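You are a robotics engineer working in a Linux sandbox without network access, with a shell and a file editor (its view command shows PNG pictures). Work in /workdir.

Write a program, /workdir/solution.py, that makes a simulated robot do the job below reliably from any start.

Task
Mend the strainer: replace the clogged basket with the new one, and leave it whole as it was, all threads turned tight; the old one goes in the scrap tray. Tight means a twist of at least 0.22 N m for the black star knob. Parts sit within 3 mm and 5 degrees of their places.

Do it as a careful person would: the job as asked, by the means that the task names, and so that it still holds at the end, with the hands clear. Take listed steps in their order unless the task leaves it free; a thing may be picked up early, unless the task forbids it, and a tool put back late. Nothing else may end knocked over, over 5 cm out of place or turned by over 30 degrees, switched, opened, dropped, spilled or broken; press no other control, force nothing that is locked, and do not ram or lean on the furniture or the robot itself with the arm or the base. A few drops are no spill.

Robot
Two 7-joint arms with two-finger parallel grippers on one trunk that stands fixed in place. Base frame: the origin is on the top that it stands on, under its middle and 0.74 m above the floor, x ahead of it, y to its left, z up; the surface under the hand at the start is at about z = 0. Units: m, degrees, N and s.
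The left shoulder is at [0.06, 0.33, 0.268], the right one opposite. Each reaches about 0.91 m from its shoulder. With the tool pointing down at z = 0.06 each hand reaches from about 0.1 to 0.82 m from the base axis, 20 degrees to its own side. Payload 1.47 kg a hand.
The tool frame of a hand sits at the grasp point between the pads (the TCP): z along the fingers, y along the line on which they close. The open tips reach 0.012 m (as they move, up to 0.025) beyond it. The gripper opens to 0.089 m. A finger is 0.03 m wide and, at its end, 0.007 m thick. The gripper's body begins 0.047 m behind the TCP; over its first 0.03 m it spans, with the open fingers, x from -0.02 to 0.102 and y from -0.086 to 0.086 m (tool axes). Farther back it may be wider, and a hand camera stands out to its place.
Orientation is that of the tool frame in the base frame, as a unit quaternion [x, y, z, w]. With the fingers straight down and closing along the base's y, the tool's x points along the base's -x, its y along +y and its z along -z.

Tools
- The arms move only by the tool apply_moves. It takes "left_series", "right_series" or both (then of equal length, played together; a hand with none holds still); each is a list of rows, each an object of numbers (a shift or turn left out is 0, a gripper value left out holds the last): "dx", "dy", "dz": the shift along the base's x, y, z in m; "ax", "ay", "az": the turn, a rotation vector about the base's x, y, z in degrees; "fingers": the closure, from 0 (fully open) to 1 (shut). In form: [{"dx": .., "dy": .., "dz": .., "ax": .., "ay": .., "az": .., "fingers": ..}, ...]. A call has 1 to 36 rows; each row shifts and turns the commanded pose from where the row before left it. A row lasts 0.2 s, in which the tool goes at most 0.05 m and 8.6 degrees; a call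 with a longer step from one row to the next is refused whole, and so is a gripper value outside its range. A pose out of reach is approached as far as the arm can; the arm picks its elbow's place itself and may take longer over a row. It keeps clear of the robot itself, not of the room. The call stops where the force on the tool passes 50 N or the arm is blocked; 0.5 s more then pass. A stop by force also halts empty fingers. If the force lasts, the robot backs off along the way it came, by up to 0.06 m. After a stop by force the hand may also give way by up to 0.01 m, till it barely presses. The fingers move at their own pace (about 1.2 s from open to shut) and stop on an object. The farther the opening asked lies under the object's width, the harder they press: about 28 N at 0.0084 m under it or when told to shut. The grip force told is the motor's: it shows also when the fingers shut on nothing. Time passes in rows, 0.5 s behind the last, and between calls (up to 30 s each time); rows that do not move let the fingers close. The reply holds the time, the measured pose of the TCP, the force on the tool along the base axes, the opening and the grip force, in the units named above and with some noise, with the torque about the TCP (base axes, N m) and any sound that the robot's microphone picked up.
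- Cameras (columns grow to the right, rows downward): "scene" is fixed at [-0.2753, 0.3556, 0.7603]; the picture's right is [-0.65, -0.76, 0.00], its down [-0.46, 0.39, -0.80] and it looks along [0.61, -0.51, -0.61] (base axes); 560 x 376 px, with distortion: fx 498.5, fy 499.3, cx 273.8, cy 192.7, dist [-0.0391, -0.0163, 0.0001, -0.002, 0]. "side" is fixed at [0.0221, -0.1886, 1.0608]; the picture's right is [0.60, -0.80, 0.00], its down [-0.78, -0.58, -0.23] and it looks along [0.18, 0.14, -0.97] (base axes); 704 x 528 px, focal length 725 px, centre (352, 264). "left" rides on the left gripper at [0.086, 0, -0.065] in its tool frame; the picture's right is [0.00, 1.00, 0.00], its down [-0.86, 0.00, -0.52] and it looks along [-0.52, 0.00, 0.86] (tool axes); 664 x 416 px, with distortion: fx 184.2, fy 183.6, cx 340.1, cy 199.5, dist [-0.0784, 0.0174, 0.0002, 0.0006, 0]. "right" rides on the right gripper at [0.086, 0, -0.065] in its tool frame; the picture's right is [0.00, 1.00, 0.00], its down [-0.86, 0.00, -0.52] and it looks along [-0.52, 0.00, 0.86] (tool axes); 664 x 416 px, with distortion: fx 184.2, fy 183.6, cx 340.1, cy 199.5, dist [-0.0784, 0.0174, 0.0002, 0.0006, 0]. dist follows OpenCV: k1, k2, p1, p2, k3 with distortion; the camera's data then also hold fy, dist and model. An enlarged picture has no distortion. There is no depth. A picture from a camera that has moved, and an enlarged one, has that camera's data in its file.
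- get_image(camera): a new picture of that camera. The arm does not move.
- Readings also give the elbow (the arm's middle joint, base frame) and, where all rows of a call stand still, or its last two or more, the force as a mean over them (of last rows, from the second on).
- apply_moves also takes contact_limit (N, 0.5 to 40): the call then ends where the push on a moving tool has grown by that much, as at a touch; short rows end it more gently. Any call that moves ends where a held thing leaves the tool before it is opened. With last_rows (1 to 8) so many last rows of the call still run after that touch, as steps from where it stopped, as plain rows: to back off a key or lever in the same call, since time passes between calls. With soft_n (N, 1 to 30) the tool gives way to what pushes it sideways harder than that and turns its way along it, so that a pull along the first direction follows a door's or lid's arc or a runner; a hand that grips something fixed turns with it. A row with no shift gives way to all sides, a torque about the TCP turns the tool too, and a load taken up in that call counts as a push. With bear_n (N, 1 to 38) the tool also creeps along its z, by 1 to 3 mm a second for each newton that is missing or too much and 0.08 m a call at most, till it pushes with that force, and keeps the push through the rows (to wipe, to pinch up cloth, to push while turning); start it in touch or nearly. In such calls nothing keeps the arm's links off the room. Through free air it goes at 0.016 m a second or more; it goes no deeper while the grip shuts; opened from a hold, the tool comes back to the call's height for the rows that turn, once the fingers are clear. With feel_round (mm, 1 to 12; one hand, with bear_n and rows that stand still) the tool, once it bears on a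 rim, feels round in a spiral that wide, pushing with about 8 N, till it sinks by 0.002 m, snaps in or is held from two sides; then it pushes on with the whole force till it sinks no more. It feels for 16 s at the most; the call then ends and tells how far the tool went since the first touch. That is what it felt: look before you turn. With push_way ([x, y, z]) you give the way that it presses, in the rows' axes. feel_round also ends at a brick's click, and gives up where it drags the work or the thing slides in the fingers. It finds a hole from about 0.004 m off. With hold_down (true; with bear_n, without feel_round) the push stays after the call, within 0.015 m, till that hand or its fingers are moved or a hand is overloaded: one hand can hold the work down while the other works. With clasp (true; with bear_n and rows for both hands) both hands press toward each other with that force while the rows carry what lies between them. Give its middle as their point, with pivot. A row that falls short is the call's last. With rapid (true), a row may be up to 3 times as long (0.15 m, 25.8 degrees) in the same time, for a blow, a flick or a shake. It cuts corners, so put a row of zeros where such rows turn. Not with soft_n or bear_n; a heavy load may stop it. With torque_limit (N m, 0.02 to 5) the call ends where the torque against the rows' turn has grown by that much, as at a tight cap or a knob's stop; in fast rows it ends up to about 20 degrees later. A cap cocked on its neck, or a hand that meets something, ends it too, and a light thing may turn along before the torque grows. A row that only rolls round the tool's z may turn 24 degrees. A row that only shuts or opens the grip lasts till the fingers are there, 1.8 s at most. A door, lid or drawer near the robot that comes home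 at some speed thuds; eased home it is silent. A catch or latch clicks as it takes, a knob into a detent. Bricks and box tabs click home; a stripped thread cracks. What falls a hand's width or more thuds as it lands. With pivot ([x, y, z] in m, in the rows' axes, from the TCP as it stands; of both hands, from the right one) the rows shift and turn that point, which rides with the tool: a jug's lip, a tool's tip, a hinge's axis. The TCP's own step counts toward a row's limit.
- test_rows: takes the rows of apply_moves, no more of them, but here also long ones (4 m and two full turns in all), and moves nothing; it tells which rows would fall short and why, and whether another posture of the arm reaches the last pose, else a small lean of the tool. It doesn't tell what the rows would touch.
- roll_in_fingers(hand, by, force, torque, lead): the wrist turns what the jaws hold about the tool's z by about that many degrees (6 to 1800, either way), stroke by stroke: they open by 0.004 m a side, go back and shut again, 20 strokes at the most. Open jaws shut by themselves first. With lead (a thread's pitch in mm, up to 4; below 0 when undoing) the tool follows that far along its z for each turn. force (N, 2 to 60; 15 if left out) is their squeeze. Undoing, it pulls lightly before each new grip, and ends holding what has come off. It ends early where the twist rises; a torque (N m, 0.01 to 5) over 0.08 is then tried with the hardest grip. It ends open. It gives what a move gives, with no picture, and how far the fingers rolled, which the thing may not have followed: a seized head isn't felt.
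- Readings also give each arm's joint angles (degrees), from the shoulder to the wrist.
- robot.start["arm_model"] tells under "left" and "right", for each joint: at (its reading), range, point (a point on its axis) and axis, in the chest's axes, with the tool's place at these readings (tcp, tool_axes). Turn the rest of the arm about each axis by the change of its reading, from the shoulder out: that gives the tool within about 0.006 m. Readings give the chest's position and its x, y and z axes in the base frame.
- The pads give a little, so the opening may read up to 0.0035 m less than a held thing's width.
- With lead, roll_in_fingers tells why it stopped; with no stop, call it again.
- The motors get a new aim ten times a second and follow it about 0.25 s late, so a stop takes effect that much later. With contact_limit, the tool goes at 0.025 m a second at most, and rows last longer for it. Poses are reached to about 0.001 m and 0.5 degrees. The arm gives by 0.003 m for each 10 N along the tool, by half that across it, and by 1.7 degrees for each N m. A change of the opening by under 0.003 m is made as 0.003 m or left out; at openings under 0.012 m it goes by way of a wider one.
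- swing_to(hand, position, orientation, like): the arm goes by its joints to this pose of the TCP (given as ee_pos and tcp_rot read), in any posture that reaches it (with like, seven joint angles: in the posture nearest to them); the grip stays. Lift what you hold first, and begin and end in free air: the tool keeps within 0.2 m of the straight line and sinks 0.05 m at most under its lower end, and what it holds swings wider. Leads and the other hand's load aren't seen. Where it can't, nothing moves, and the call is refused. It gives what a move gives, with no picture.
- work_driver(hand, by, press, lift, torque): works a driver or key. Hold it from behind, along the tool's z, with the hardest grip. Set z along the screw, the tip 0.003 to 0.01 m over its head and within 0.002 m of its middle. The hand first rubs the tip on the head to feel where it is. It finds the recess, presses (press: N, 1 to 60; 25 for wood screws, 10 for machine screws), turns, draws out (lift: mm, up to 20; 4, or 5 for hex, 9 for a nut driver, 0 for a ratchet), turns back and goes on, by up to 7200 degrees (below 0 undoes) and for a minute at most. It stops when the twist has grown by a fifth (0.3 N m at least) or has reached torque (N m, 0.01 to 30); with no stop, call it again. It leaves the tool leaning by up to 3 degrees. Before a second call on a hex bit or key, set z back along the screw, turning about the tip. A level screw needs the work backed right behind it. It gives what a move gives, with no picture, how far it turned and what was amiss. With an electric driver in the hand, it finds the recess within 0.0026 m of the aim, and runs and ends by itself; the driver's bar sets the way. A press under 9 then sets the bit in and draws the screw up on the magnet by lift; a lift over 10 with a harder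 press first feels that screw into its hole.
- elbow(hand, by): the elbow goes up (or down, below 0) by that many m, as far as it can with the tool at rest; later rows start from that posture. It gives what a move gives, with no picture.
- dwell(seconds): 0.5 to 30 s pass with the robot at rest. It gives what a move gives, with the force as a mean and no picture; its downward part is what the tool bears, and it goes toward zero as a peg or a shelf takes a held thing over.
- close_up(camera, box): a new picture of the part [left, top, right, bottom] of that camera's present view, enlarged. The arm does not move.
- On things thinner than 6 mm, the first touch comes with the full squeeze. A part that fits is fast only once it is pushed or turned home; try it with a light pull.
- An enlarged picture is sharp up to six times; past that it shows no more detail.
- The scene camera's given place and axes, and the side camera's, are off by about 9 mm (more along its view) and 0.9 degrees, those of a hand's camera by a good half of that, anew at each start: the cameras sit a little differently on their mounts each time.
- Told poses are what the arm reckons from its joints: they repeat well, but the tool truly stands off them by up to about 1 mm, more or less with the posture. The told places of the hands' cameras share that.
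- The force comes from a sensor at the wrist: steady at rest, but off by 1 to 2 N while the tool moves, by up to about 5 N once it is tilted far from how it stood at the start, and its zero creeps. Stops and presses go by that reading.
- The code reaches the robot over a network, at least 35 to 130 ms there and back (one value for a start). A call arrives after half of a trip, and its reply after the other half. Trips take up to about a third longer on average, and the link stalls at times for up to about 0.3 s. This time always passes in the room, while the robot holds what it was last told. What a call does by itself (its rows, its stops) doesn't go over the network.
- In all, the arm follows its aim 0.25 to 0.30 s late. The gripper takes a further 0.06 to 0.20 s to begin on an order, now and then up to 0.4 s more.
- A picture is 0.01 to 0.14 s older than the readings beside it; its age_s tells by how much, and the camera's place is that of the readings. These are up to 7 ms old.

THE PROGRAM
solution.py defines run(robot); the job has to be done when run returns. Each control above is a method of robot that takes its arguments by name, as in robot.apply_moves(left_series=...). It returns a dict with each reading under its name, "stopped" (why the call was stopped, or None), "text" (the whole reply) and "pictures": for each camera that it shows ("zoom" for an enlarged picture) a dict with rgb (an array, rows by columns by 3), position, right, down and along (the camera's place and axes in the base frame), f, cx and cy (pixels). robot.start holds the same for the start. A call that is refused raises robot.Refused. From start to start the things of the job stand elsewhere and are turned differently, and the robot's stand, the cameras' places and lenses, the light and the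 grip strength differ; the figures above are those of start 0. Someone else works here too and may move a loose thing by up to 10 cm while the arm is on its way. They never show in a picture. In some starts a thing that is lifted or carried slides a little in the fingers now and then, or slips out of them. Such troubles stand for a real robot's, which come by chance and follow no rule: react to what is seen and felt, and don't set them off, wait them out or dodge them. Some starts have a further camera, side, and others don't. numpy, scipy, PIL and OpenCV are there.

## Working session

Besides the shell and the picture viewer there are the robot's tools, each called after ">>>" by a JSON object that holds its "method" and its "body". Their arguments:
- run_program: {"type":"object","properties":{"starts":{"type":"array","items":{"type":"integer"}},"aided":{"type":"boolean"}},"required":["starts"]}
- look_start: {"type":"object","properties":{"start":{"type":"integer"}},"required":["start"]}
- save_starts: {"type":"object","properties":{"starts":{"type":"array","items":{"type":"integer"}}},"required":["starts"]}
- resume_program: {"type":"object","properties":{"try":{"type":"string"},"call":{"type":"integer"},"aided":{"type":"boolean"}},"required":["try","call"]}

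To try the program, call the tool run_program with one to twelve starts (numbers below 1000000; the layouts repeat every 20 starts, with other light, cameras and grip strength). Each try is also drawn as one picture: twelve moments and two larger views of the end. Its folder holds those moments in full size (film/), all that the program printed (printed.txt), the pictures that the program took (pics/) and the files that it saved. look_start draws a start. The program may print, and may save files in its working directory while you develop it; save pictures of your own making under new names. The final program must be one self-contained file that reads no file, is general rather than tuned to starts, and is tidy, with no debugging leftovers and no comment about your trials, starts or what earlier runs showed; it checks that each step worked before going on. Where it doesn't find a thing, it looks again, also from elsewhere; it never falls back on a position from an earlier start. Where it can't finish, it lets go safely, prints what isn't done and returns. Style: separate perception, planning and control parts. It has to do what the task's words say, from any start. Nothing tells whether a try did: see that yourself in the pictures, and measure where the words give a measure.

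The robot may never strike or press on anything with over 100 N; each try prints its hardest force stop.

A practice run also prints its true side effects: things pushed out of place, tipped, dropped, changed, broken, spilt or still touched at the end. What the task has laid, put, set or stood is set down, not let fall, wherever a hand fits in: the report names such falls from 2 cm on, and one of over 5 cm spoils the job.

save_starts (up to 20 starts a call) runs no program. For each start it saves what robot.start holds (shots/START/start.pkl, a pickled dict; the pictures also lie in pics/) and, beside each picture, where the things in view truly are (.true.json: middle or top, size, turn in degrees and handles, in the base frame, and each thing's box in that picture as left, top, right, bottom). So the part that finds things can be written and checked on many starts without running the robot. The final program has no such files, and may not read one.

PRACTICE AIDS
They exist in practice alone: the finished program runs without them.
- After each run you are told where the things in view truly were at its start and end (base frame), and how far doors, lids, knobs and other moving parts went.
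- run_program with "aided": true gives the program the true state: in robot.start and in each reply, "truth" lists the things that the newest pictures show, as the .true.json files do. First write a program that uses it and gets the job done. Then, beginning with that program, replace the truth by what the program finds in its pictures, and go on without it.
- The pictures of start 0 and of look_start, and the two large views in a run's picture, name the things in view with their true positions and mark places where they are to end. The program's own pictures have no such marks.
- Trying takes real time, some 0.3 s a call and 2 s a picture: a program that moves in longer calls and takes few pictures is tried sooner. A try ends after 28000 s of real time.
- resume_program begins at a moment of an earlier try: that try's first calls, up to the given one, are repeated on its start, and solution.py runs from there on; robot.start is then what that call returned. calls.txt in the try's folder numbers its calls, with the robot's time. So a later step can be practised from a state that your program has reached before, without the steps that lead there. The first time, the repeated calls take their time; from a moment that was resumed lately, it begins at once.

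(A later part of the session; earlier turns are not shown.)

```bash
cd /workdir; cat src/3_planning.py
```

```text
# ----------------------------------------------------------------------------------------------
# Planning: grips, places and routes. Choices are lists of (cost, tool pose), the cheapest first.
# ----------------------------------------------------------------------------------------------

FLANGE, WRIST_OFFSET, UPPER_ARM, FOREARM, LINK_RADIUS = 0.247, 0.076, 0.298, 0.351, 0.06
TRUNK_FRONT = 0.1
TWIST_RANGE = 160
LEAN_RANGE = (-30, 60)
LEANS = (0, -15, 15, -30, 30, 45, 60)
SELF_RIGHTING = 20
ALL_YAWS = np.arange(0, 360, 15)
HEADROOM = 0.025
LOOKOUT_HEIGHT, SWING_HEIGHT = 0.30, 0.42
IMPOSSIBLE = 100
REGRIP_COST = 2.5
WORST_CROWDING = 14


def cheapest_first(choices):
    return sorted((choice for choice in choices if choice[0] < IMPOSSIBLE), key=lambda choice: choice[0])


def least_cost(choices):
    return choices[0][0] if choices else IMPOSSIBLE


def effort(start, end):
    """A small cost that favours the nearer of two choices that are otherwise alike."""
    return level_distance(start.p, end.p) + np.linalg.norm(turn_between(start.R, end.R)) / 400


@cache
def hand_points(gap):
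    """Points on the outside of the hand (tool frame); the first eight are the finger tips."""
    tip, both = finger_tip(gap), np.array([-1, 1])
    return np.vstack([lattice(0.012 * both, [*gap / 2 * both, *(gap / 2 + 0.008) * both], [tip]),
                      lattice(0.018 * both, (gap / 2 + 0.035) * both, [tip - 0.035]),
                      lattice(0.02 * both, steps(0.084, 0.021), [-0.047]),
                      lattice([0.05, 0.075, 0.1], 0.02 * both, [-0.047]),
                      lattice([0.1], 0.02 * both, [-0.09]),
                      *[0.045 * CIRCLE[::4] - back * UP for back in (0.09, 0.14, 0.19, 0.24)]])


def loaded_points(part, held):
    edges = shape_of(part.kind).edges[:, :3]
    outline = np.unique(np.round(edges / 0.012), axis=0, return_index=True)[1]
    return np.vstack([hand_points(part.grip_width + 0.025), held(edges[outline[::1 + len(outline) // 60]])])


def arm_points(shoulder, positions, rotation):
    """For each TCP position, points under the arm's links, and how far the wrist is from the shoulder."""
    axis = rotation[:, 2]
    flange = positions - FLANGE * axis - shoulder
    wrist = flange - WRIST_OFFSET * unit(flange - (flange @ axis)[:, None] * axis)
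    stretch = np.linalg.norm(wrist, axis=1, keepdims=True)
    along = np.clip((UPPER_ARM ** 2 - FOREARM ** 2 + stretch ** 2) / (2 * stretch), -UPPER_ARM, UPPER_ARM)
    way = unit(wrist)
    elbow = along * way + np.sqrt(UPPER_ARM ** 2 - along ** 2) * unit(UP - way[:, 2:] * way)
    links = [0.7 * elbow] + [elbow + share * (wrist - elbow) for share in np.linspace(0, 1, 8)]
    return np.stack(links, axis=1) + shoulder - LINK_RADIUS * UP, stretch[:, 0]


@cache
def robot_body(side):
    """The trunk, this arm's pedestal and the other arm at rest."""
    return [(Shape(drum(0.03, 0, 0.6, ANY)), Pose())] + [
        (Shape(drum(*((0.06, 0, 0.33) if name == side else (0.11, 0, 1.0)), ANY)), Pose(shoulder * (1 - UP)))
        for name, shoulder in SHOULDERS.items()]


def home_pose(side):
    return tool_pose(SHOULDERS[side] * [1, 0.9, 0] + [0.27, 0, SWING_HEIGHT], 0)


def contorted(side, tool, joints, elbow):
    """Whether the arm has left the posture that the plans count on: wrist bent down, elbow high."""
    planned = arm_points(SHOULDERS[side], tool.p[None], tool.R)[0][0, 1] + LINK_RADIUS * UP
    return joints[5] < 0 or elbow[2] < planned[2] - 0.06


def swing_starts(side, tool):
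    """High poses from which the arm may swing home by its joints."""
    places = [home_pose(side).p, tool.at_height(SWING_HEIGHT).p, (home_pose(side).p + tool.at_height(SWING_HEIGHT).p) / 2]
    return [(0, tool_pose(place, yaw, lean)) for place in places for yaw, lean in ((0, 0), (tool.yaw, 0), (tool.yaw, tool.lean))]


def standing(pose):
    return pose.tilt < 20


def grip_width(part, pose):
    return part.grip_width if standing(pose) else 2 * part.radius


def open_gap(part, pose):
    return min(grip_width(part, pose) + 0.025, FULL_GAP)


def grip_pose(part, pose, yaw, lean=0):
    """The tool pose that has the part between the pads, with the tips clear of what it rests on."""
    rotation = tool_pose(0 * UP, yaw, lean).R
    height, depth = (part.grip, PAD_MIDDLE) if standing(pose) else (part.waist, PAD_MIDDLE / 2)
    tool = Pose(pose(height * UP) - depth * rotation[:, 2], rotation)
    floor = pose(shape_of(part.kind).edges[:, :3])[:, 2].min() + part.ledge * standing(pose)
    return tool.raised(max(0, floor + 0.002 - tool(hand_points(grip_width(part, pose))[:8])[:, 2].min()))


def upright_lean(held):
    """The lean of the tool at which the held part is upright."""
    return np.degrees(np.arctan2(held.axis[0], -held.axis[2]))


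def way_to_set_down(part, held):
    """The tool's lean, and the part's tilt thereafter, for the most upright way in which it stays."""
    wanted = upright_lean(held)
    for tilt in (0, *FALLEN_TILTS.get(part.kind, ())):
        lean = wanted - np.sign(wanted) * tilt
        if abs(lean - np.clip(lean, *LEAN_RANGE)) < SELF_RIGHTING:
            break
    return np.clip(lean, *LEAN_RANGE), tilt


def squared_in_hand(part, pose, tool):
    """The part's pose in the tool frame once the fingers have shut on it and centred it."""
    held, height = tool.inverse() @ pose, part.grip if standing(pose) else part.waist
    return Pose(held(height * UP) * [1, 0, 1], tool_pose(0 * UP, 0, upright_lean(held)).R.T) @ Pose(-height * UP)


def seat_yaws(part, site):
    """The tool's yaws over the strainer: along the bar, or with the hand between the studs."""
    return site.yaw + (np.array([0, 180]) if part is BAR else np.arange(45, 360, 90))


def grip_yaws(part, pose):
    if 20 <= pose.tilt <= 160:
        return heading(pose.axis) + np.array([0, 180])
    return ALL_YAWS if part.kind in ROUND_KINDS else pose.yaw + np.arange(0, 360, 180 if part is BAR else 60)


class Planner:
    """Weighs the poses and routes of one arm among the obstacles."""
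    MARGINS = {0.005: 3.0, 0.02: 1.0, 0.04: 0.3}

    def __init__(self, ground, things, side):
        self.ground, self.side, self.shoulder = ground, side, SHOULDERS[side]
        self.top = np.maximum(ground.height, ground.relief(things))
        solid = np.maximum(self.top, ground.relief(robot_body(side)))
        self.maps = [(self.grown(solid, margin), weight) for margin, weight in self.MARGINS.items()]

    def grown(self, heights, margin):
        size = 2 * round(margin / self.ground.CELL) + 1
        return cv2.dilate(heights, cv2.getStructuringElement(cv2.MORPH_ELLIPSE, (size, size)))

    def azimuth(self, position):
        return heading((position - self.shoulder).T)

    def costs(self, positions, rotation, points):
        """For each TCP position, the cost of crowding the obstacles and of nearing the arm's limits."""
        links, stretch = arm_points(self.shoulder, positions, rotation)
        body = np.concatenate([positions[:, None] + points @ rotation.T, links], axis=1)
        cells = self.ground.cells(body)
        crowding = sum(weight * np.sqrt(ramp(heights[cells] - body[..., 2], 0.001, 0.02).sum(axis=1))
                       for heights, weight in self.maps)
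        twist = np.abs(wrap(heading(rotation[:, 0]) - self.azimuth(positions)))
        repeats = sum(4 * (np.linalg.norm(positions - bump.p, axis=1) < 0.025)
                      * ramp(np.linalg.norm(turn_between(bump.R, rotation)), 70, 20) for bump in self.ground.bumps)
        return (crowding + repeats + 2 * ramp(stretch, 0.59, 0.645) ** 2 + 8 * ramp(stretch, 0.22, 0.1) + twist / 500
                + IMPOSSIBLE * ((stretch > 0.642) | (twist > TWIST_RANGE) | (crowding > WORST_CROWDING)))

    def cost(self, tool, points):
        return self.costs(tool.p[None], tool.R, points)[0]

    def grips(self, part, pose, yaws, leans):
        """The grips on a part; those with which a fallen one can be set upright come cheaper."""
        choices = []
        for yaw, lean in product(yaws, leans):
            tool = grip_pose(part, pose, yaw, lean)
            held = tool.inverse() @ pose
            final_lean, tilt = way_to_set_down(part, held)
            shortfall = (abs(upright_lean(held) - final_lean) + tilt) / 20
            choices.append((self.cost(tool, hand_points(open_gap(part, pose))) + abs(lean) / 40 + shortfall, tool))
        return cheapest_first(choices)

    def placings(self, part, held, places, costs, yaws):
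        """The tool poses that set the held part down at the places: upright, or ready to be set so."""
        (lean, tilt), points, choices = way_to_set_down(part, held), loaded_points(part, held), []
        for yaw in yaws:
            rotation = tool_pose(0 * UP, yaw, lean).R
            rest = resting(shape_of(part.kind), rotation @ held.R)
            positions = places + rest.p - rotation @ held.p
            total = costs + self.costs(positions, rotation, points)
            if tilt:
                again = grip_pose(part, rest, heading(rest.axis), LEAN_RANGE[0])
                total += np.minimum(self.costs(places + again.p, again.R, hand_points(FULL_GAP)), WORST_CROWDING)
            choices += [(total[i], Pose(positions[i], rotation)) for i in np.argsort(total)[:1]]
        return cheapest_first(choices)

    def room(self, places):
        """How far the bare table reaches round each place."""
        return ndimage.distance_transform_edt(self.top < 0.01)[self.ground.cells(places)] * self.ground.CELL

    def lookouts(self, point, twist):
        """Tool poses from which the camera looks down on the point, as nearly as the arm gets there."""
        offsets = lattice(steps(0.36, 0.04), steps(0.36, 0.04), [0])
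        positions = np.array([point[0], point[1], LOOKOUT_HEIGHT]) + offsets
        unseen, points, choices = self.grown(self.ground.height, 0.02) > self.ground.LEVELS[-1], hand_points(FULL_GAP), []
        for extra in (0, -30, 30):
            rotation = tool_pose(0 * UP, self.azimuth(point) + twist + extra).R
            over_unseen = unseen[self.ground.cells(positions[:, None] + points @ rotation.T)].any(axis=1)
            total = self.costs(positions, rotation, points) + 25 * np.linalg.norm(offsets, axis=1) + 8 * over_unseen
            choices += [(total[i] + abs(extra) / 60, Pose(positions[i], rotation)) for i in np.argsort(total)[:40:8]]
        return cheapest_first(choices)

    def strokes(self, knob, pose):
        """The spans of yaw through which the hand can turn a knob: (cost, lowest yaw, span)."""
        azimuth = self.azimuth(pose.p)
        yaws = azimuth + wrap(pose.yaw - azimuth, 60) + steps(180, 10)
        costs = np.array([self.cost(grip_pose(knob, pose, yaw), hand_points(open_gap(knob, pose)))
                          + IMPOSSIBLE * (abs(yaw - azimuth) > TWIST_RANGE) for yaw in yaws])
        return cheapest_first((costs[i:i + 1 + span // 10].max() + (240 - span) / 80, yaws[i], span)
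                              for span in (240, 180, 120) for i in range(0, len(yaws) - span // 10, 6))

    def routes(self, start, end, points):
        """Ways to a clear height over the end, each of them a lift and a flight that keeps low."""
        first, last = (np.array([self.azimuth(tool.p), level_distance(tool.p, self.shoulder),
                                 wrap(tool.yaw - self.azimuth(tool.p)), tool.lean]) for tool in (start, end))
        count = 2 + int(level_distance(start.p, end.p) / 0.02 + np.abs(last - first)[2:].max() / 8)
        even = np.linspace(0, 1, count)
        early, late = np.clip(2 * even, 0, 1), np.clip(2 * even - 1, 0, 1)
        heights, choices = self.grown(self.top, 0.025), []
        for travel, turning, penalty in ((even, even, 0), (late, early, 0.5), (early, late, 0.5)):
            values = first + (last - first) * np.column_stack([travel, travel, turning, turning])
            poses = [tool_pose(self.shoulder * (1 - UP) + radius * toward(azimuth), azimuth + twist, lean)
                     for azimuth, radius, twist, lean in values]
            needs = np.array([(heights[self.ground.cells(body)] - body[:, 2]).max() + HEADROOM
                              for body in (pose(points) for pose in poses)])
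            needs = np.maximum(needs, start.p[2] + even * min(end.p[2] - start.p[2], 0))
            needs[-1] = max(needs[-1], end.p[2])
            apart = np.abs(np.subtract.outer(np.arange(count), np.arange(count)))
            levels = (needs - 0.03 * np.maximum(apart - 1, 0)).max(axis=1)
            flight = [pose.at_height(level) for pose, level in zip(poses, levels)]
            cost = penalty + 10 * levels.mean() + max(self.cost(pose, points) % IMPOSSIBLE for pose in flight)
            choices.append((cost, [[start.at_height(levels[0])], [*flight, end.at_height(needs[-1])]]))
        return [legs for _, legs in cheapest_first(choices)]


class Goal:
    """Where a part is to be set down and by which hands.

    The tool may lean by max_lean for it, and the part may touch down too early by slack.
    """
    sides, yaws, max_lean, slack = tuple(SHOULDERS), ALL_YAWS, 180, 0.012

    def __init__(self, scene, part):
        self.scene, self.part, self.misses, self.stopovers = scene, part, 0, []

    @property
    def regrip_cost(self):
        return REGRIP_COST * (1 + len(self.stopovers))

    def obstacles(self):
        return self.scene.things(self.part)

    def note_miss(self, tool, place):
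        self.misses += 1
        self.scene.ground.bumps.append(tool)

    def wants_new_grip(self):
        """After two misses with one grip, the part is better set down and taken anew."""
        wanted = self.misses >= 2
        self.misses *= not wanted
        return wanted

    def placings(self, side, held):
        if side not in self.sides or abs(upright_lean(held)) > self.max_lean:
            return []
        planner = Planner(self.scene.ground, self.obstacles(), side)
        return planner.placings(self.part, held, *self.places(planner), self.yaws)

    def prospects(self):
        """The cost of setting the part down, for each hand and lean that it may be taken with."""
        return {(side, lean): abs(lean) / 40 + least_cost(self.placings(
            side, grip_pose(self.part, Pose(), 0, lean).inverse())) for side in SHOULDERS for lean in LEANS}

    def direct_placings(self, side, held):
        """The placings that are no worse than taking the part anew in another way."""
        limit = min(self.prospects().values()) + self.regrip_cost
        return [choice for choice in self.placings(side, held) if choice[0] < limit]


class SeatGoal(Goal):
    max_lean, slack = 12, 0.0025

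    def __init__(self, scene, part, side):
        super().__init__(scene, part)
        self.sides, self.yaws, self.place = (side,), seat_yaws(part, scene.site), scene.seat(part).p

    def obstacles(self):
        return self.scene.things(self.part, strainer=False)

    def places(self, planner):
        return self.place[None], np.zeros(1)

    def reached(self):
        return self.part in self.scene.felt_home and self.scene.seated(self.part)


class StudGoal(SeatGoal):
    """A knob goes on where the thread begins, with the wrist wound up for the first stroke."""
    max_lean = 3

    def __init__(self, scene, knob, side, yaw):
        super().__init__(scene, knob, side)
        self.yaws, self.place[2] = [yaw], THREAD_START


class TrayGoal(Goal):
    max_lean = 50

    def places(self, planner):
        offsets = lattice(steps(0.03, 0.015), steps(0.02, 0.01), [TRAY_FLOOR])
        return self.scene.poses[TRAY](offsets), 20 * np.linalg.norm(offsets, axis=1)

    def obstacles(self):
        return self.scene.things(self.part, TRAY)

    def reached(self):
        middle = self.scene.poses[self.part](self.part.height / 2 * UP)
        return self.scene.over_tray(middle, -0.015) and middle[2] < TRAY_SIZE[2] + 0.01


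class TableGoal(Goal):
    """A free place near the strainer, from which these hands can take the part again."""

    def __init__(self, scene, part, takers, tried=()):
        super().__init__(scene, part)
        self.takers, self.tried = takers, tried

    def places(self, planner):
        places = self.scene.site(lattice(steps(0.36, 0.02), steps(0.36, 0.02), [0]))
        room = planner.room(places) - min(self.part.radius, 0.06)
        costs = (6 * np.linalg.norm(places - self.scene.seat(self.part).p * (1 - UP), axis=1)
                 + 6 * ramp(room, 0.06, 0) ** 2 + IMPOSSIBLE * (self.scene.over_tray(places) | (places[:, 0] < TRUNK_FRONT)))
        for side in self.takers:
            reach = np.linalg.norm((places - SHOULDERS[side])[:, :2], axis=1)
            costs += 3 * ramp(reach, 0.58, 0.70) + 3 * ramp(reach, 0.32, 0.22)
        for place in self.tried:
            costs += 3 * ramp(np.linalg.norm(places - place, axis=1), 0.12, 0.04)
        best = np.argsort(costs)[:300]
        return places[best], costs[best]

    def note_miss(self, tool, place):
        self.scene.ground.block(Shape(drum(self.part.radius, 0, 0.04, ANY)), Pose(place))

    def prospects(self):
        return dict.fromkeys(product(SHOULDERS, LEANS), 0)

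    def direct_placings(self, side, held):
        return self.placings(side, held)

    def reached(self):
        return not self.scene.on_strainer(self.part)


def choose_grips(scene, part, goal, sides, busy_side):
    """The hand to take the part with, and its grips, with a view to where the part has to go."""
    pose, mounted = scene.poses[part], scene.on_strainer(part)
    prospects = goal.prospects()
    by_regrip = min(prospects.values()) + goal.regrip_cost
    yaws, leans = (seat_yaws(part, scene.site), [0]) if mounted else (grip_yaws(part, pose), LEANS)
    choices = {}
    for side in sides:
        planner = Planner(scene.ground, scene.things(part, strainer=not mounted), side)
        choices[side] = cheapest_first(
            (cost + (side != busy_side) + min(prospects[side, round(tool.lean)], by_regrip) * standing(pose), tool)
            for cost, tool in planner.grips(part, pose, yaws, leans))
    side = min(sides, key=lambda name: least_cost(choices[name]))
    return side, choices[side]


def choose_main_side(scene):
    """The hand that works on the strainer."""
    def cost(side):
        planner = Planner(scene.ground, scene.things(strainer=False), side)
        total = sum(least_cost(planner.strokes(knob, scene.seat(knob))) for knob in KNOBS)
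        total += least_cost(planner.grips(OLD_BASKET, scene.seat(OLD_BASKET), seat_yaws(OLD_BASKET, scene.site), [0]))
        for part in {NEW_BASKET, TRAY} & set(scene.poses):
            planner = Planner(scene.ground, scene.things(part), side)
            total += min(least_cost(planner.grips(NEW_BASKET, scene.poses[part], ALL_YAWS, [0])), REGRIP_COST)
        return total

    return min(SHOULDERS, key=cost)


def search_lookouts(centre):
    """(point, twist) for a search that begins at the centre and widens."""
    return [(centre, twist) for twist in (0, 130, -130)] + [
        (centre + 0.25 * toward(angle), twist) for angle in range(0, 360, 90) for twist in (-80, 80)]
```

```bash
cd /workdir; cat src/5_job.py
```

```text
# ----------------------------------------------------------------------------------------------
# Control: the steps of the work, each with its checks
# ----------------------------------------------------------------------------------------------

STRAINER_SPOTTED, PART_SPOTTED, CALIBRATED = 0.17, 0.38, 0.5
SEEN, SEEN_IN_HAND, SEEN_BETWEEN_FINGERS = 0.4, 0.27, 0.25
WORK_CENTRE = np.array([0.35, 0.0, 0.0])
ATTEMPTS = 14
DEEPEST_SEAT = 0.03
INSPECTION_TWISTS = ((-70, 70), (135, 0, -135))
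SNUG_TORQUE, TIGHT_TORQUE = 0.1, 0.22
THREAD_TURN = (THREAD_START - KNOBS[0].seat[2]) / THREAD_PITCH * 360


class Worker:
    def __init__(self, robot):
        self.arms = {side: Arm(robot, side) for side in SHOULDERS}
        self.views = [arm.first_view for arm in self.arms.values()]
        self.arm, self.main, self.scene = self.arms['right'], None, None
        self.missing, self.strokes, self.false_alarms = [], {}, Counter()

    # Getting about

    def planner(self):
        return Planner(self.scene.ground, self.scene.things(self.arm.load), self.arm.side)

    def fly(self, choices, gap=None, then=()):
        """Goes to a clear height over the first choice that the arm can reach, and gives it."""
        arm, planner = self.arm, self.planner()
        start = arm.tool
        points = loaded_points(arm.load, arm.held) if arm.load else np.vstack(
            [hand_points(round(width, 3)) for width in (arm.gap, gap or arm.gap)])
        for _, tool in cheapest_first((cost + effort(start, tool), tool) for cost, tool in choices)[:16]:
            for lift, flight in planner.routes(start, tool, points):
                if arm.reaches([*lift, *flight, tool, *then]):
                    arm.follow([lift, flight], gap)
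                    return tool
        return None

    def approach(self, choices, gap=None, then=()):
        """Like fly, but a contorted arm is first straightened if it has some way to go."""
        arm = self.arm
        if choices and arm.contorted and min(effort(arm.tool, tool) + cost for cost, tool in choices) > choices[0][0] + 0.06:
            self.go_home()
        return self.fly(choices, gap, then)

    def go_home(self):
        if self.fly(swing_starts(self.arm.side, self.arm.tool)):
            self.arm.swing_home()

    def engage(self, side):
        """Lets this arm take over from the other."""
        if self.arm.side != side:
            self.go_home()
            self.arm.swing_to_rest()
            self.arm = self.arms[side]
            self.arm.swing_home()
        if not self.arm.calibrated:
            self.calibrate()

    def back_off(self):
        with suppress(Setback):
            if not self.arm.load:
                self.arm.set_gap(self.arm.gap + 0.02)
            self.arm.follow([[self.arm.tool.raised(0.05)]])

    def keep_trying(self, step, *arguments):
        """Repeats a step till it tells that it is done, searching for whatever gets lost."""
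        last = None
        for _ in range(ATTEMPTS):
            try:
                while self.missing:
                    self.search(self.missing[-1])
                    self.missing.pop()
                if step(*arguments):
                    return
            except Setback as setback:
                last = setback
                if isinstance(setback, Lost):
                    self.note_loss(setback.part)
                self.back_off()
        raise Trouble(last or 'it was tried too often')

    def note_loss(self, part):
        if part is self.arm.load:
            self.scene.poses[part] = upright(self.arm.tool.p * (1 - UP))
            self.arm.release(0.02)
        if part not in self.missing:
            self.missing.append(part)

    # Looking

    def survey(self):
        for arm in sorted(self.arms.values(), key=lambda arm: abs(arm.tool.p[1])):
            arm.swing_home()
        self.scene = Scene(self.spot_strainer())
        self.map_table()
        self.main = choose_main_side(self.scene)
        self.arm = self.arms[self.main]
        next(arm for arm in self.arms.values() if arm is not self.arm).swing_to_rest()
        self.scene.set_site(self.calibrate())
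        self.map_table()
        for part in (TRAY, NEW_BASKET):
            if part not in self.scene.poses:
                self.search(part)
        return True

    def spot_strainer(self):
        for angle in (0, 110, -220):
            for arm in self.arms.values():
                if angle:
                    arm.play(roll_rows(angle))
                self.views.append(arm.view())
            found = candidates('strainer', self.views, WORK_CENTRE, 0.6)
            if found and found[0][0] > STRAINER_SPOTTED:
                return found[0][1]
        raise Trouble('the strainer is nowhere to be seen')

    def map_table(self):
        scene = self.scene
        for arm in self.arms.values():
            arm.lens.table_colour = table_colour([view for view in self.views if view.lens is arm.lens], scene.site)
        for part in (TRAY, NEW_BASKET):
            found = candidates(part.kind, self.views, scene.site.p, 0.6, scene.things(part))
            if found and found[0][0] > PART_SPOTTED:
                scene.poses[part] = found[0][1]
        scene.ground = Ground(self.views, scene.site, scene.things())

    def calibrate(self):
        """Looks at the strainer from three sides; gives its pose as this arm's camera has it."""
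        arm, site, parts = self.arm, self.scene.site, self.scene.showing()
        for twists in ((-110, 0, 110), (130, 20, -90)):
            views = []
            for twist in twists:
                if self.approach(self.planner().lookouts(site.p, twist)):
                    self.views.append(arm.view())
                    views.append(arm.zoom(site(strainer_shape(parts).edges[:, :3]), 0.025))
            if len(views) > 1:
                score, site = calibrate(views, site, parts)
                if score > CALIBRATED:
                    arm.calibrated = True
                    return site
        raise Trouble('the strainer could not be measured')

    def zoom_on(self, part, pose, margin):
        return self.arm.zoom(pose(shape_of(part.kind).edges[:, :3]), margin)

    def in_the_way(self, part):
        """What may hide the part from the camera."""
        arm = self.arm
        load = [(shape_of(arm.load.kind), arm.tool @ arm.held)] if arm.load not in (None, part) else []
        return self.scene.things(part, arm.load) + load

    def look(self, part, reach=0.012, least=SEEN):
        """Measures the part where it is thought to be; one that is hard to make out gets more credit."""
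        pose = self.scene.poses[part]
        score, pose = measure_resting(part.kind, pose, [self.zoom_on(part, pose, reach + 0.005)],
                                      self.in_the_way(part), reach)
        if score < least * 0.6 ** self.false_alarms[part]:
            raise Lost(part)
        if score > SEEN:
            self.scene.poses[part] = pose

    def look_at_load(self):
        """Measures how the load sits in the fingers, and tells whether that could be seen."""
        arm, part = self.arm, self.arm.load
        score, held = measure_held(part.kind, arm.held, self.zoom_on(part, arm.tool @ arm.held, 0.012),
                                   self.in_the_way(part))
        if score > SEEN_IN_HAND:
            arm.held = held
        return score > SEEN_IN_HAND

    def close_looks(self, spot, margin, twists):
        """Enlarged views of a spot from several sides."""
        return [self.arm.zoom(spot[None], margin) for twist in twists
                if self.approach(self.planner().lookouts(spot, twist))]

    def search(self, part):
        scene = self.scene
        last = scene.poses.get(part)
        for score, pose in self.sightings(part, (last or scene.site).p * (1 - UP)):
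            if score > SEEN:
                if last and np.linalg.norm(pose.p - last.p) < 0.005:
                    self.false_alarms[part] += 1
                scene.poses[part] = pose
                scene.ground.clear(scene.things(self.arm.load))
                return
        raise Trouble(f'the {part.name} is nowhere to be seen')

    def sightings(self, part, centre):
        """Looks at one place after another where the part may be, the likeliest first: (likeness, pose)."""
        scene, shape, others, inspected = self.scene, shape_of(part.kind), self.in_the_way(part), []
        if part.seat and level_distance(centre, scene.seat(part).p) < 0.05:
            views = self.close_looks(scene.seat(part)(shape.middle), shape.reach + 0.02, INSPECTION_TWISTS[0])
            if views:
                yield identify_seated(part.kind, scene.seat(part), views, others)
        for number, (point, twist) in enumerate(search_lookouts(centre)):
            leads = scene.hiding_places() if number == 3 and part.seat else []
            if self.approach(self.planner().lookouts(point, twist)):
                view = self.arm.view()
                spots = newcomers(view, scene.ground, others, point, 0.55)[:2] + [
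                    pose.p for score, pose in candidates(part.kind, [view], point, 0.45, others)[:2]
                    if score > PART_SPOTTED and number]
                leads += [(spot, 0.02 + shape.reach / 2) for spot in spots]
            for spot, reach in leads:
                before = sum(level_distance(spot, other) < 0.025 for other in inspected)
                if before < len(INSPECTION_TWISTS):
                    inspected.append(spot)
                    views = self.close_looks(spot + shape.reach / 2 * UP, shape.reach + reach, INSPECTION_TWISTS[before])
                    if views:
                        yield identify(part.kind, spot, reach, views, others)

    # Taking and setting down

    def fetch(self, part, goal):
        scene = self.scene
        sides = [self.main] if scene.on_strainer(part) else list(SHOULDERS)
        looked_from = None
        for _ in range(6):
            side, choices = choose_grips(scene, part, goal, sides, self.arm.side)
            self.engage(side)
            tool = self.approach(choices, open_gap(part, scene.poses[part]))
            if tool is None:
                sides.remove(side)
                if not sides:
                    raise Trouble(f'the {part.name} is out of reach')
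            elif looked_from and level_distance(tool.p, looked_from.p) < 0.015:
                self.take(part, tool)
                self.arm.load, self.arm.held = part, squared_in_hand(part, scene.poses[part], self.arm.tool)
                return
            else:
                self.look(part)
                looked_from = tool
        raise Setback(f'the {part.name} would not keep still')

    def take(self, part, tool):
        """Goes down round the part, makes sure that it is still there, and shuts the fingers."""
        arm = self.arm
        arm.feel_to(tool, 8)
        self.look(part, 0.004, SEEN_BETWEEN_FINGERS)
        if arm.tool.p[2] > tool.p[2] + 0.005:
            self.scene.ground.bumps.append(tool)
            raise Setback(f'the hand met something on its way to the {part.name}')
        arm.set_gap(0)
        if abs(arm.gap - grip_width(part, self.scene.poses[part])) > 0.007:
            raise Lost(part)
        self.false_alarms[part] = 0
        self.scene.felt_home.discard(part)

    def set_down(self, goal):
        """Lowers the load on to the goal, still gripped; tells whether this grip allowed that."""
        arm, part = self.arm, self.arm.load
        if not self.approach(goal.direct_placings(arm.side, arm.held)):
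            return False
        if isinstance(goal, TrayGoal):
            self.look(TRAY)
        if not self.look_at_load() and not isinstance(goal, TableGoal):
            return False
        tool = self.approach(goal.direct_placings(arm.side, arm.held))
        if tool is None:
            return False
        wanted = tool @ arm.held
        arm.feel_to(tool.raised(-0.004), 5)
        if isinstance(goal, SeatGoal) and goal.slack < arm.tool.p[2] - tool.p[2] < DEEPEST_SEAT:
            arm.feel_round()
        if arm.tool.p[2] > tool.p[2] + goal.slack:
            self.look_at_load()
            if (arm.tool @ arm.held).p[2] > wanted.p[2] + goal.slack:
                goal.note_miss(tool, wanted.p)
                raise Setback(f'the {part.name} would not go down into its place')
        self.scene.poses[part] = wanted if not standing(wanted) else upright(wanted.p, wanted.yaw)
        return True

    def let_go(self, part):
        """Opens the fingers, rises, and makes sure that the part stands where it was put."""
        self.arm.release(open_gap(part, self.scene.poses[part]))
        self.approach([(0, self.arm.tool)])
        if not standing(self.scene.poses[part]):
            raise Lost(part)
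        self.look(part, 0.006)

    def advance(self, part, goal):
        """Does the next thing that brings the part to its goal; tells whether it is there."""
        if not self.arm.load:
            if goal.reached():
                return True
            if part in KNOBS and self.scene.on_strainer(part):
                self.unscrew(part)
            else:
                self.fetch(part, goal)
        if goal.wants_new_grip() or not self.set_down(goal):
            if not self.set_down(TableGoal(self.scene, part, goal.sides, goal.stopovers)):
                raise Trouble(f'there is no free place for the {part.name}')
            goal.stopovers.append(self.scene.poses[part].p)
        elif isinstance(goal, SeatGoal):
            if isinstance(goal, StudGoal):
                self.run_down(part)
            self.scene.felt_home.add(part)
        self.let_go(part)
        return False

    # Turning the knobs

    def take_knob(self, knob, to_tighten):
        """Grips a knob on its stud, at the start of a stroke."""
        scene = self.scene
        for looked in (False, True):
            pose = scene.poses[knob]
            if level_distance(pose.p, scene.seat(knob).p) < 0.004:
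                pose = upright(scene.seat(knob).at_height(pose.p[2]).p, pose.yaw)
            planner = Planner(scene.ground, scene.things(strainer=False), self.main)
            for _, low, span in planner.strokes(knob, pose)[:8]:
                sweep = [grip_pose(knob, pose, yaw) for yaw in low + np.arange(0, span + 1, 60)]
                sweep = sweep[::-1] if to_tighten else sweep
                if self.approach([(0, sweep[0])], open_gap(knob, pose), sweep):
                    self.strokes[knob] = (low, span)
                    break
            else:
                raise Trouble(f'the hand has no room to turn the {knob.name}')
            if not looked:
                self.look(knob, 0.006)
        self.take(knob, sweep[0])
        scene.poses[knob] = pose

    def unscrew(self, knob):
        """Turns the knob, stroke by stroke, till it comes off at a light pull."""
        self.engage(self.main)
        arm = self.arm
        self.take_knob(knob, to_tighten=False)
        span, position = self.strokes[knob][1], grip_pose(knob, self.scene.poses[knob], 0).p
        for _ in range(int(1.6 * THREAD_TURN / span)):
            position = position + span / 360 * THREAD_PITCH * UP
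            arm.play([*roll_rows(span, span / 360 * THREAD_PITCH), STILL, STILL])
            weight = arm.reading('wrist_force')[2]
            arm.play([{'dz': 0.003}, STILL, STILL, STILL])
            if weight - arm.reading('wrist_force')[2] < 3:
                if not arm.feel_to(arm.tool.raised(0.006), 6):
                    arm.load, arm.held = knob, grip_pose(knob, Pose(), 0).inverse()
                    return
            arm.play([{'dz': -0.003}])
            arm.regrip(-span, position)
        raise Setback(f'the {knob.name} would not come off')

    def run_down(self, knob):
        """Turns the gripped knob down its stud, stroke by stroke, till it is snug."""
        arm, (low, span) = self.arm, self.strokes[knob]
        seat, turned = self.scene.seat(knob), 0
        arm.load = None
        arm.play([{'dz': -0.001}])
        for _ in range(int(1.6 * THREAD_TURN / span)):
            stroke = (arm.tool.yaw - low + 30) % 360 - 30
            snug = arm.play(roll_rows(-stroke, -stroke / 360 * THREAD_PITCH), torque_limit=SNUG_TORQUE)
            left = (arm.tool.yaw - low + 30) % 360 - 30
            turned += stroke - left
            if snug and turned > 0.8 * THREAD_TURN:
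                self.scene.poses[knob] = upright(seat.p, arm.tool.yaw)
                return
            foot = seat.raised(max(THREAD_TURN - turned, 0) / 360 * THREAD_PITCH)
            arm.regrip(60 * ((span - left + 6) // 60), grip_pose(knob, foot, 0).p)
        raise Lost(knob)

    def tighten(self, knob):
        """Turns a snug knob on in small steps; tells whether the twist grew to the torque wanted."""
        arm = self.arm
        self.take_knob(knob, to_tighten=True)
        left, twists, tight = self.strokes[knob][1], [0.0] * 8, False
        while left > 0 and not tight:
            step = 4 if max(twists[-3:]) > SNUG_TORQUE else 8
            arm.play([*roll_rows(-step), STILL, STILL])
            left -= step
            twists.append(arm.reading('torque')[2])
            tight = np.mean(twists[-3:]) > 1.6 * TIGHT_TORQUE or np.mean(twists[-8:]) > 1.2 * TIGHT_TORQUE
        self.scene.poses[knob] = upright(self.scene.seat(knob).p, arm.tool.yaw)
        self.let_go(knob)
        return tight and self.scene.seated(knob)

    # The steps of the job

    def take_off(self, part):
        self.keep_trying(self.advance, part, TableGoal(self.scene, part, [self.main]))

    def scrap(self, part):
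        self.keep_trying(self.advance, part, TrayGoal(self.scene, part))

    def put_on(self, part):
        goal = (StudGoal(self.scene, part, self.main, sum(self.strokes[part])) if part in KNOBS
                else SeatGoal(self.scene, part, self.main))
        self.keep_trying(self.advance, part, goal)

    def make_tight(self, knob):
        self.keep_trying(self.tighten, knob)

    def withdraw(self):
        """Sets down whatever is still held, and takes the hand out of the way."""
        arm = self.arm
        if self.main is None:
            return
        with suppress(Setback, Trouble):
            if arm.load and self.set_down(TableGoal(self.scene, arm.load, [])):
                arm.release(FULL_GAP)
        self.back_off()
        with suppress(Setback):
            self.go_home()


# ----------------------------------------------------------------------------------------------
# The job
# ----------------------------------------------------------------------------------------------

def run(robot):
    worker = Worker(robot)
    steps_left = [('look over the table', partial(worker.keep_trying, worker.survey))]
    for words, step, parts in (('take the {} off', worker.take_off, (*KNOBS, BAR, BELL, PLUG)),
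                               ('put the {} in the scrap tray', worker.scrap, (OLD_BASKET,)),
                               ('put the {} in its place', worker.put_on, (NEW_BASKET, PLUG, BELL, BAR, *KNOBS)),
                               ('tighten the {}', worker.make_tight, KNOBS)):
        steps_left += [(words.format(part.name), partial(step, part)) for part in parts]
    try:
        while steps_left:
            steps_left[0][1]()
            steps_left.pop(0)
        print('The strainer is mended, and the clogged basket is in the scrap tray.')
    except (Trouble, Setback, robot.Refused) as trouble:
        print(f'Stopped: {trouble}. Not done: {"; ".join(words for words, _ in steps_left)}.')
    worker.withdraw()
```

```bash
cd /workdir; cat dev/hooks.py dev/sd.py dev/dropper.py /tmp/a.py dev/lg.sh
```

```text
# ---- dev hooks (not in the final file) ----
import time as _time, pickle as _pickle, traceback as _tb
np.set_printoptions(precision=4, suppress=True, linewidth=220)
_LOG = open('log.txt', 'w'); _S = dict(n=0, t=0, truth=[], robot=None, depth=0)
def _log(*a): print(f"{_S['n']:4d} {_S['t']:6.1f}", ' ' * _S['depth'], *a, file=_LOG, flush=True)
_NAMES = {'knob': 'knob', 'bar': 'clamp bar', 'bell': 'bell', 'plug': 'plug', 'old basket': 'clogged', 'new basket': 'new basket', 'tray': 'tray'}
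class _Spy:
    def __init__(s, r): s._r = r; s.start = r.start; s.Refused = r.Refused
    def __getattr__(s, name):
        def call(**k):
            _S['n'] += 1
            try: r = getattr(s._r, name)(**k)
            except s._r.Refused as e: _log('REFUSED', name, str(e)[:200]); raise
            if r.get('clock') is not None: _S['t'] = r['clock']
            if 'truth' in r and r.get('pictures'): _S['truth'] = r['truth']
            ex = [l for l in r['text'].split('\n') if any(w in l for w in ('out of reach', 'fall short', 'sound', 'heard'))]
            if r.get('stopped') or ex: _log('  .', name, (r.get('stopped') or '')[:110], '|', ' / '.join(ex)[:170])
            return r
        return call
def _err(kind, pose):
    L = [t for t in _S['truth'] if _NAMES[kind] in t['name'] and 'centre' in t]
    if not L: return ''
    h = {'knob': .022, 'bar': .012, 'bell': .108, 'plug': .035, 'tray': .04}.get(kind, .072); c = pose(h / 2 * UP)
    t = min(L, key=lambda t: np.linalg.norm(c - t['centre']))
    return f"err {((c - t['centre']) * 1000).round(1)} ttilt {t['tilt']}"
def _ps(p): return f'{p.p} yaw {p.yaw:.0f} tilt {p.tilt:.0f}'
def _wrapf(name, after):
    f = globals()[name]
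    def g(*a, **k):
        t = _time.process_time(); r = f(*a, **k); after(r, _time.process_time() - t, *a, **k); return r
    globals()[name] = g
def _vs(view):
    pic, lens, tool, gap = view.source
    return dict(pic=pic, mount=(lens.mount.p, lens.mount.R), table=lens.table_colour, tool=(tool.p, tool.R), gap=gap)
def _save(tag, kind, pose, views, **more):
    w = _S['w']; sc = w.scene
    _pickle.dump(dict(kind=kind, pose=(pose.p, pose.R), views=[_vs(v) for v in views], truth=_S['truth'], site=(sc.site.p, sc.site.R), part=_S.get('part'),
        ground=(sc.ground.height * 500).astype(np.uint8), poses={p.name: (q.p, q.R) for p, q in sc.poses.items()}, load=w.arm.load and w.arm.load.name, **more), open(f"m_{_S['n']}_{tag}.pkl", 'wb'))
_wi = Worker.__init__
def _init(s, robot): _wi(s, robot); _S['w'] = s
Worker.__init__ = _init
_itw = Worker.in_the_way
def _in_the_way(s, part): _S['part'] = part.name; return _itw(s, part)
Worker.in_the_way = _in_the_way
def _a_rest(r, dt, kind, pose, views, others, *a, **k):
    if _S.get('quiet'): return
    _log('  rest', kind, f'{r[0]:.2f}', _ps(r[1]), _err(kind, r[1]))
    if r[0] < .45: _save('rest', kind, pose, views)
def _a_held(r, dt, kind, held, view, others):
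    _log('  held', kind, f'{r[0]:.2f}', 'moved', ((r[1].p - held.p) * 1000).round(1), f'lean {upright_lean(r[1]):.1f}', _err(kind, view.tool @ r[1]))
    if r[0] < .33: _save('held', kind, held, [view])
_wrapf('measure_resting', _a_rest); _wrapf('measure_held', _a_held)
_idf, _ids = identify, identify_seated
def identify(kind, spot, reach, views, others):
    t = _time.process_time(); _S['quiet'] = 1; r = _idf(kind, spot, reach, views, others); _S['quiet'] = 0
    _log('  identify', kind, f'{_time.process_time() - t:.0f}s', f'{r[0]:.2f}', _ps(r[1]), _err(kind, r[1])); _save('id', kind, Pose(spot), views, reach=reach); return r
def identify_seated(kind, seat, views, others):
    _S['quiet'] = 1; r = _ids(kind, seat, views, others); _S['quiet'] = 0
    _log('  seated', kind, f'{r[0]:.2f}', _ps(r[1]), _err(kind, r[1])); _save('seat', kind, seat, views); return r
def _a_new(r, dt, view, ground, known, centre, reach):
    _log('  new', [p[:2].round(3).tolist() for p in r[:3]], 'truth', [(t['centre'], t['tilt']) for t in _S['truth'] if _NAMES[{p.name: p for p in (*KNOBS, BAR, BELL, PLUG, OLD_BASKET, NEW_BASKET, TRAY)}[_S['part']].kind] in t['name'] and 'centre' in t])
    _save('new', '', Pose(centre), [view])
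_wrapf('newcomers', _a_new)
_wrapf('candidates', lambda r, dt, kind, *a, **k: _log('  cand', kind, f'{dt:.1f}s', [(round(float(s), 2), p.p[:2].round(3).tolist(), round(p.tilt)) for s, p in r[:3]]))
_wrapf('calibrate', lambda r, dt, views, *a: _log('  calib', f'{r[0]:.2f}', _ps(r[1]), (views[0].lens.mount.p * 1000).round(1), _err('bar', r[1].raised(.152))))
_wrapf('choose_main_side', lambda r, dt, *a: _log('  main', r))
_wrapf('choose_grips', lambda r, dt, *a: _log('  grips', r[0], f'{dt:.1f}s', [(round(float(c), 1), round(t.yaw), round(t.lean)) for c, t in r[1][:3]]))
def _wrapm(cls, name, after=None, before=True):
    f = getattr(cls, name)
    def g(self, *a, **k):
        if before: _log(name, *[getattr(x, 'name', type(x).__name__ if isinstance(x, Goal) else x) for x in a if isinstance(x, (Part, Goal, str))])
        _S['depth'] += 1
        try: r = f(self, *a, **k)
        except (Setback, Trouble) as e:
            if not hasattr(e, 'told'): e.told = 1; _log('!!', type(e).__name__, str(e)[:150])
            raise
        finally: _S['depth'] -= 1
        if after: after(self, r, *a, **k)
        return r
    setattr(cls, name, g)
for _n in ('take_off', 'scrap', 'put_on', 'make_tight', 'search', 'fetch', 'set_down', 'unscrew', 'run_down', 'withdraw', 'let_go', 'calibrate', 'go_home'): _wrapm(Worker, _n)
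def _post(a):
    j = a.reading('joint angles'); t = a.tool; d = a.reading('elbow')[2] - arm_points(SHOULDERS[a.side], t.p[None], t.R)[0][0, 1, 2] - .06
    return f'j {j[2]:.0f} {j[4]:.0f} {j[5]:.0f} e {d * 100:.0f}'
_wrapm(Arm, 'feel_round', lambda s, r: _log('  spiral', s.tool.p), False)
_wrapm(Worker, 'fly', lambda s, r, ch, *a, **k: _log('  at', s.arm.side, s.arm.tool.p, f'yaw {s.arm.tool.yaw:.0f} lean {s.arm.tool.lean:.0f}', 'NONE' if r is None else f'cost {[c for c, t in ch if t is r][0]:.1f}', _post(s.arm)), False)
_wrapm(Worker, 'take', lambda s, r, *a: _log('  gap', s.arm.gap), False)
_wrapm(Worker, 'take_knob', lambda s, r, k, *a, **kw: _log('  stroke', np.round(s.strokes[k])), False)
_wrapm(Arm, 'feel_to', lambda s, r, pose, f: _log('  felt', r, 'dz', round((s.tool.p[2] - pose.p[2]) * 1000, 1), s.reading('wrist_force')), False)
def _a_play(s, r, rows, **k):
    if any(abs(x.get('az', 0)) > 10 or x.get('az') in (-4, -8) or x.get('dz') == .003 for x in rows) and not any('ax' in x for x in rows):
        _log('   ~', s.tool.p, f'{s.tool.yaw:.0f}', s.gap, s.reading('wrist_force'), s.reading('torque'))
_wrapm(Arm, 'play', _a_play, False)
def _a_map(s, r):
    G = s.scene.ground; im = cv2.applyColorMap((np.minimum(G.height / .28, 1) * 255).astype(np.uint8), cv2.COLORMAP_JET); im[G.height == 0] = 200; im[G.relief(s.scene.things()) > 0] = 0
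    cv2.imwrite('ground.png', im[::-1, ::-1])
_wrapm(Worker, 'map_table', _a_map, False)
_run = run
def run(robot):
    try: _run(_Spy(robot))
    except Exception as e: _log(_tb.format_exc()); print("CRASH", repr(e)[:100])
    finally: _log('END')
import sys,glob,time,pickle,os
exec(''.join(open(f).read() for f in sorted(glob.glob('/workdir/src/[123]*.py'))),globals())
np.set_printoptions(precision=3,suppress=True,linewidth=200)
PARTS={p.name:p for p in (*KNOBS,BAR,BELL,PLUG,OLD_BASKET,NEW_BASKET,TRAY)}
NAMES={'knob':'knob','bar':'clamp bar','bell':'bell','plug':'plug','old basket':'clogged','new basket':'new basket','tray':'tray'}
def mkview(d):
    L=Lens(); L.mount=Pose(*d['mount']); L.table_colour=d['table']; return View(d['pic'],L,Pose(*d['tool']),d['gap'])
def load(f):
    d=pickle.load(open(f,'rb')); sc=Scene(Pose(*d['site'])); sc.poses={PARTS[n]:Pose(*q) for n,q in d['poses'].items()}
    sc.ground=Ground.__new__(Ground); sc.ground.height=d['ground'].astype(float)/(500 if d['ground'].dtype==np.uint8 else 1); sc.ground.bumps=[]; part=PARTS[d['part']]
    others=[sc.poses[p](p.height/2*UP) for p in sc.poses if p is not part and p.kind==part.kind]
    T=[t for t in d['truth'] if NAMES[part.kind] in t['name'] and 'valve' not in t['name'] and 'centre' in t and all(np.linalg.norm(o-t['centre'])>.02 for o in others)]
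    return d,sc,part,[mkview(v) for v in d['views']],T[0] if T else None
def files(pat='*',what='m_*'): return sorted(glob.glob(f'/workdir/runs/{pat}/{what}.pkl'),key=lambda f:(f.split('/')[-2],int(f.split('/')[-1][:-4].split('_')[1])))
def tag(f): return f.split('/')[-2].replace('_start','.')+'/'+f.split('/')[-1][:-4]
def sheet(ims,cols,w,h,out='t'):
    rows=-(-len(ims)//cols); M=np.zeros((rows*h,cols*w,3),np.uint8)
    for i,(im,txt) in enumerate(ims):
        a=cv2.resize(np.clip(im,0,255).astype(np.uint8),(w,h),interpolation=cv2.INTER_AREA); cv2.putText(a,txt,(2,11),0,.38,(255,255,0),1); M[i//cols*h:][:h,i%cols*w:][:,:w]=a
    cv2.imwrite(f'/workdir/v/{out}.png',M[...,::-1])
import json
from PIL import Image
def raw(run,n):
    f=sorted(g for g in glob.glob(f'/workdir/runs/{run}/pics/*_*t.png'))
    L={'left':Lens(),'right':Lens()}; V=[]
    for g in f[:n]:
        j=json.load(open(g[:-3]+'json')); j['rgb']=np.array(Image.open(g).convert('RGB'))
        cam=Pose(j['position'],np.column_stack([j['right'],j['down'],j['along']]))
        tool=cam@Pose([.086,0,-.065],Rotation.from_matrix(np.array([[0,1,0],[-.857,0,-.515],[-.515,0,.857]]).T).as_matrix()).inverse()
        V.append(View(j,L['left' if 'left' in g else 'right'],tool,.089))
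    return V
# dev: takes the strainer apart, then lets parts fall to try the recovery
class _Stand(TableGoal):
    def reached(self): return standing(self.scene.poses[self.part]) and not self.scene.on_strainer(self.part)
_T0 = _time.time()
def _run(robot):
    w = Worker(robot); rng = np.random.default_rng(int(robot.start['left_ee_pos'][0] * 1e5))
    w.survey()
    parts = [*KNOBS, BAR, BELL, PLUG]
    for p in parts: w.take_off(p)
    order = [PLUG, KNOBS[0], BELL, NEW_BASKET, BAR, KNOBS[1], PLUG, BELL, NEW_BASKET, KNOBS[0]]; gone = set()
    k = int(rng.integers(4))
    for p in order[k:] + order[:k]:
        if p in gone or _S['t'] > 1300 or _time.time() - _T0 > 2100: continue
        g = _Stand(w.scene, p, [w.main])
        def drop():
            if not w.arm.load: w.fetch(p, g)
            h = rng.uniform(.06, .16); d = toward(rng.uniform(0, 360)) * .02
            w.arm.follow([[w.arm.tool.raised(h)]])
            w.arm.load = None; w.arm.play([dict(fingers_row(w.arm.gap + .012), dz=.01, dx=d[0] / 4, dy=d[1] / 4)] + [dict(dz=.005, dx=d[0] / 2, dy=d[1] / 2)] * 2); w.arm.load = p
            _log('DROP', p.name, round(h, 2)); w.note_loss(p); w.back_off(); return True
        try:
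            w.keep_trying(drop); t0 = _S['t']; w.keep_trying(w.advance, p, g); _log('RECOVERED', p.name, round(_S['t'] - t0))
        except Trouble as e:
            _log('GAVE UP', p.name, e); gone.add(p); w.missing.clear()
            if w.arm.load: w.arm.release(.089)
exec(open('/workdir/dev/sd.py').read())
last=set()
for f in files('015*','s_*')+files('017*','m_*_new'):
    d,sc,part,V,T=load(f)
    if T is None or T['centre'][2]>.07: continue
    key=(f.split('/')[-2],part.name,tuple(np.round(T['centre'],2)),len(V),f if 'new' in f else 0)
    if key in last or len(V)>3: continue
    last.add(key); c=np.array(T['centre']); t=time.time(); v=V[-1]; eye=v.camera.p; sc.ground.height=ndimage.grey_opening(sc.ground.height,5)
    cen=d['centre'] if 'centre' in d else d['pose'][0]; out=[]
    for reach in (.35,.55):
        C=newcomers(v,sc.ground,sc.things(part),cen,reach)
        hit=[level_distance(p+(eye-p)*c[2]/eye[2],c)<.04 for p in C]
        out.append((hit.index(True) if any(hit) else '-',len(C)))
    if out!=[(0,1),(0,1)]: print(tag(f),part.kind,out,'d %.2f'%level_distance(c,cen),[p[:2].round(2).tolist() for p in C[:3]])
#!/bin/sh
# lg.sh run_start from to [width]
grep -v '   ~' /workdir/runs/$1/log.txt | awk -v a=$2 -v b=$3 '$1+0>=a && $1+0<=b && $1 ~ /^[0-9]+$/' | grep -v 'changed by as much' | sed 's/  */ /g; s/the commanded pose.*//; s/right hand/RH/; s/left hand/LH/' | awk '/test_rows/{n++; if(n==1){w=$0; sub(/.*\(row [0-9]*: /,"",w); sub(/;.*/,"",w)}; next} {if(n) printf "   [%d short: %s]\n", n, w; n=0; print}' | cut -c1-${4:-150}
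```

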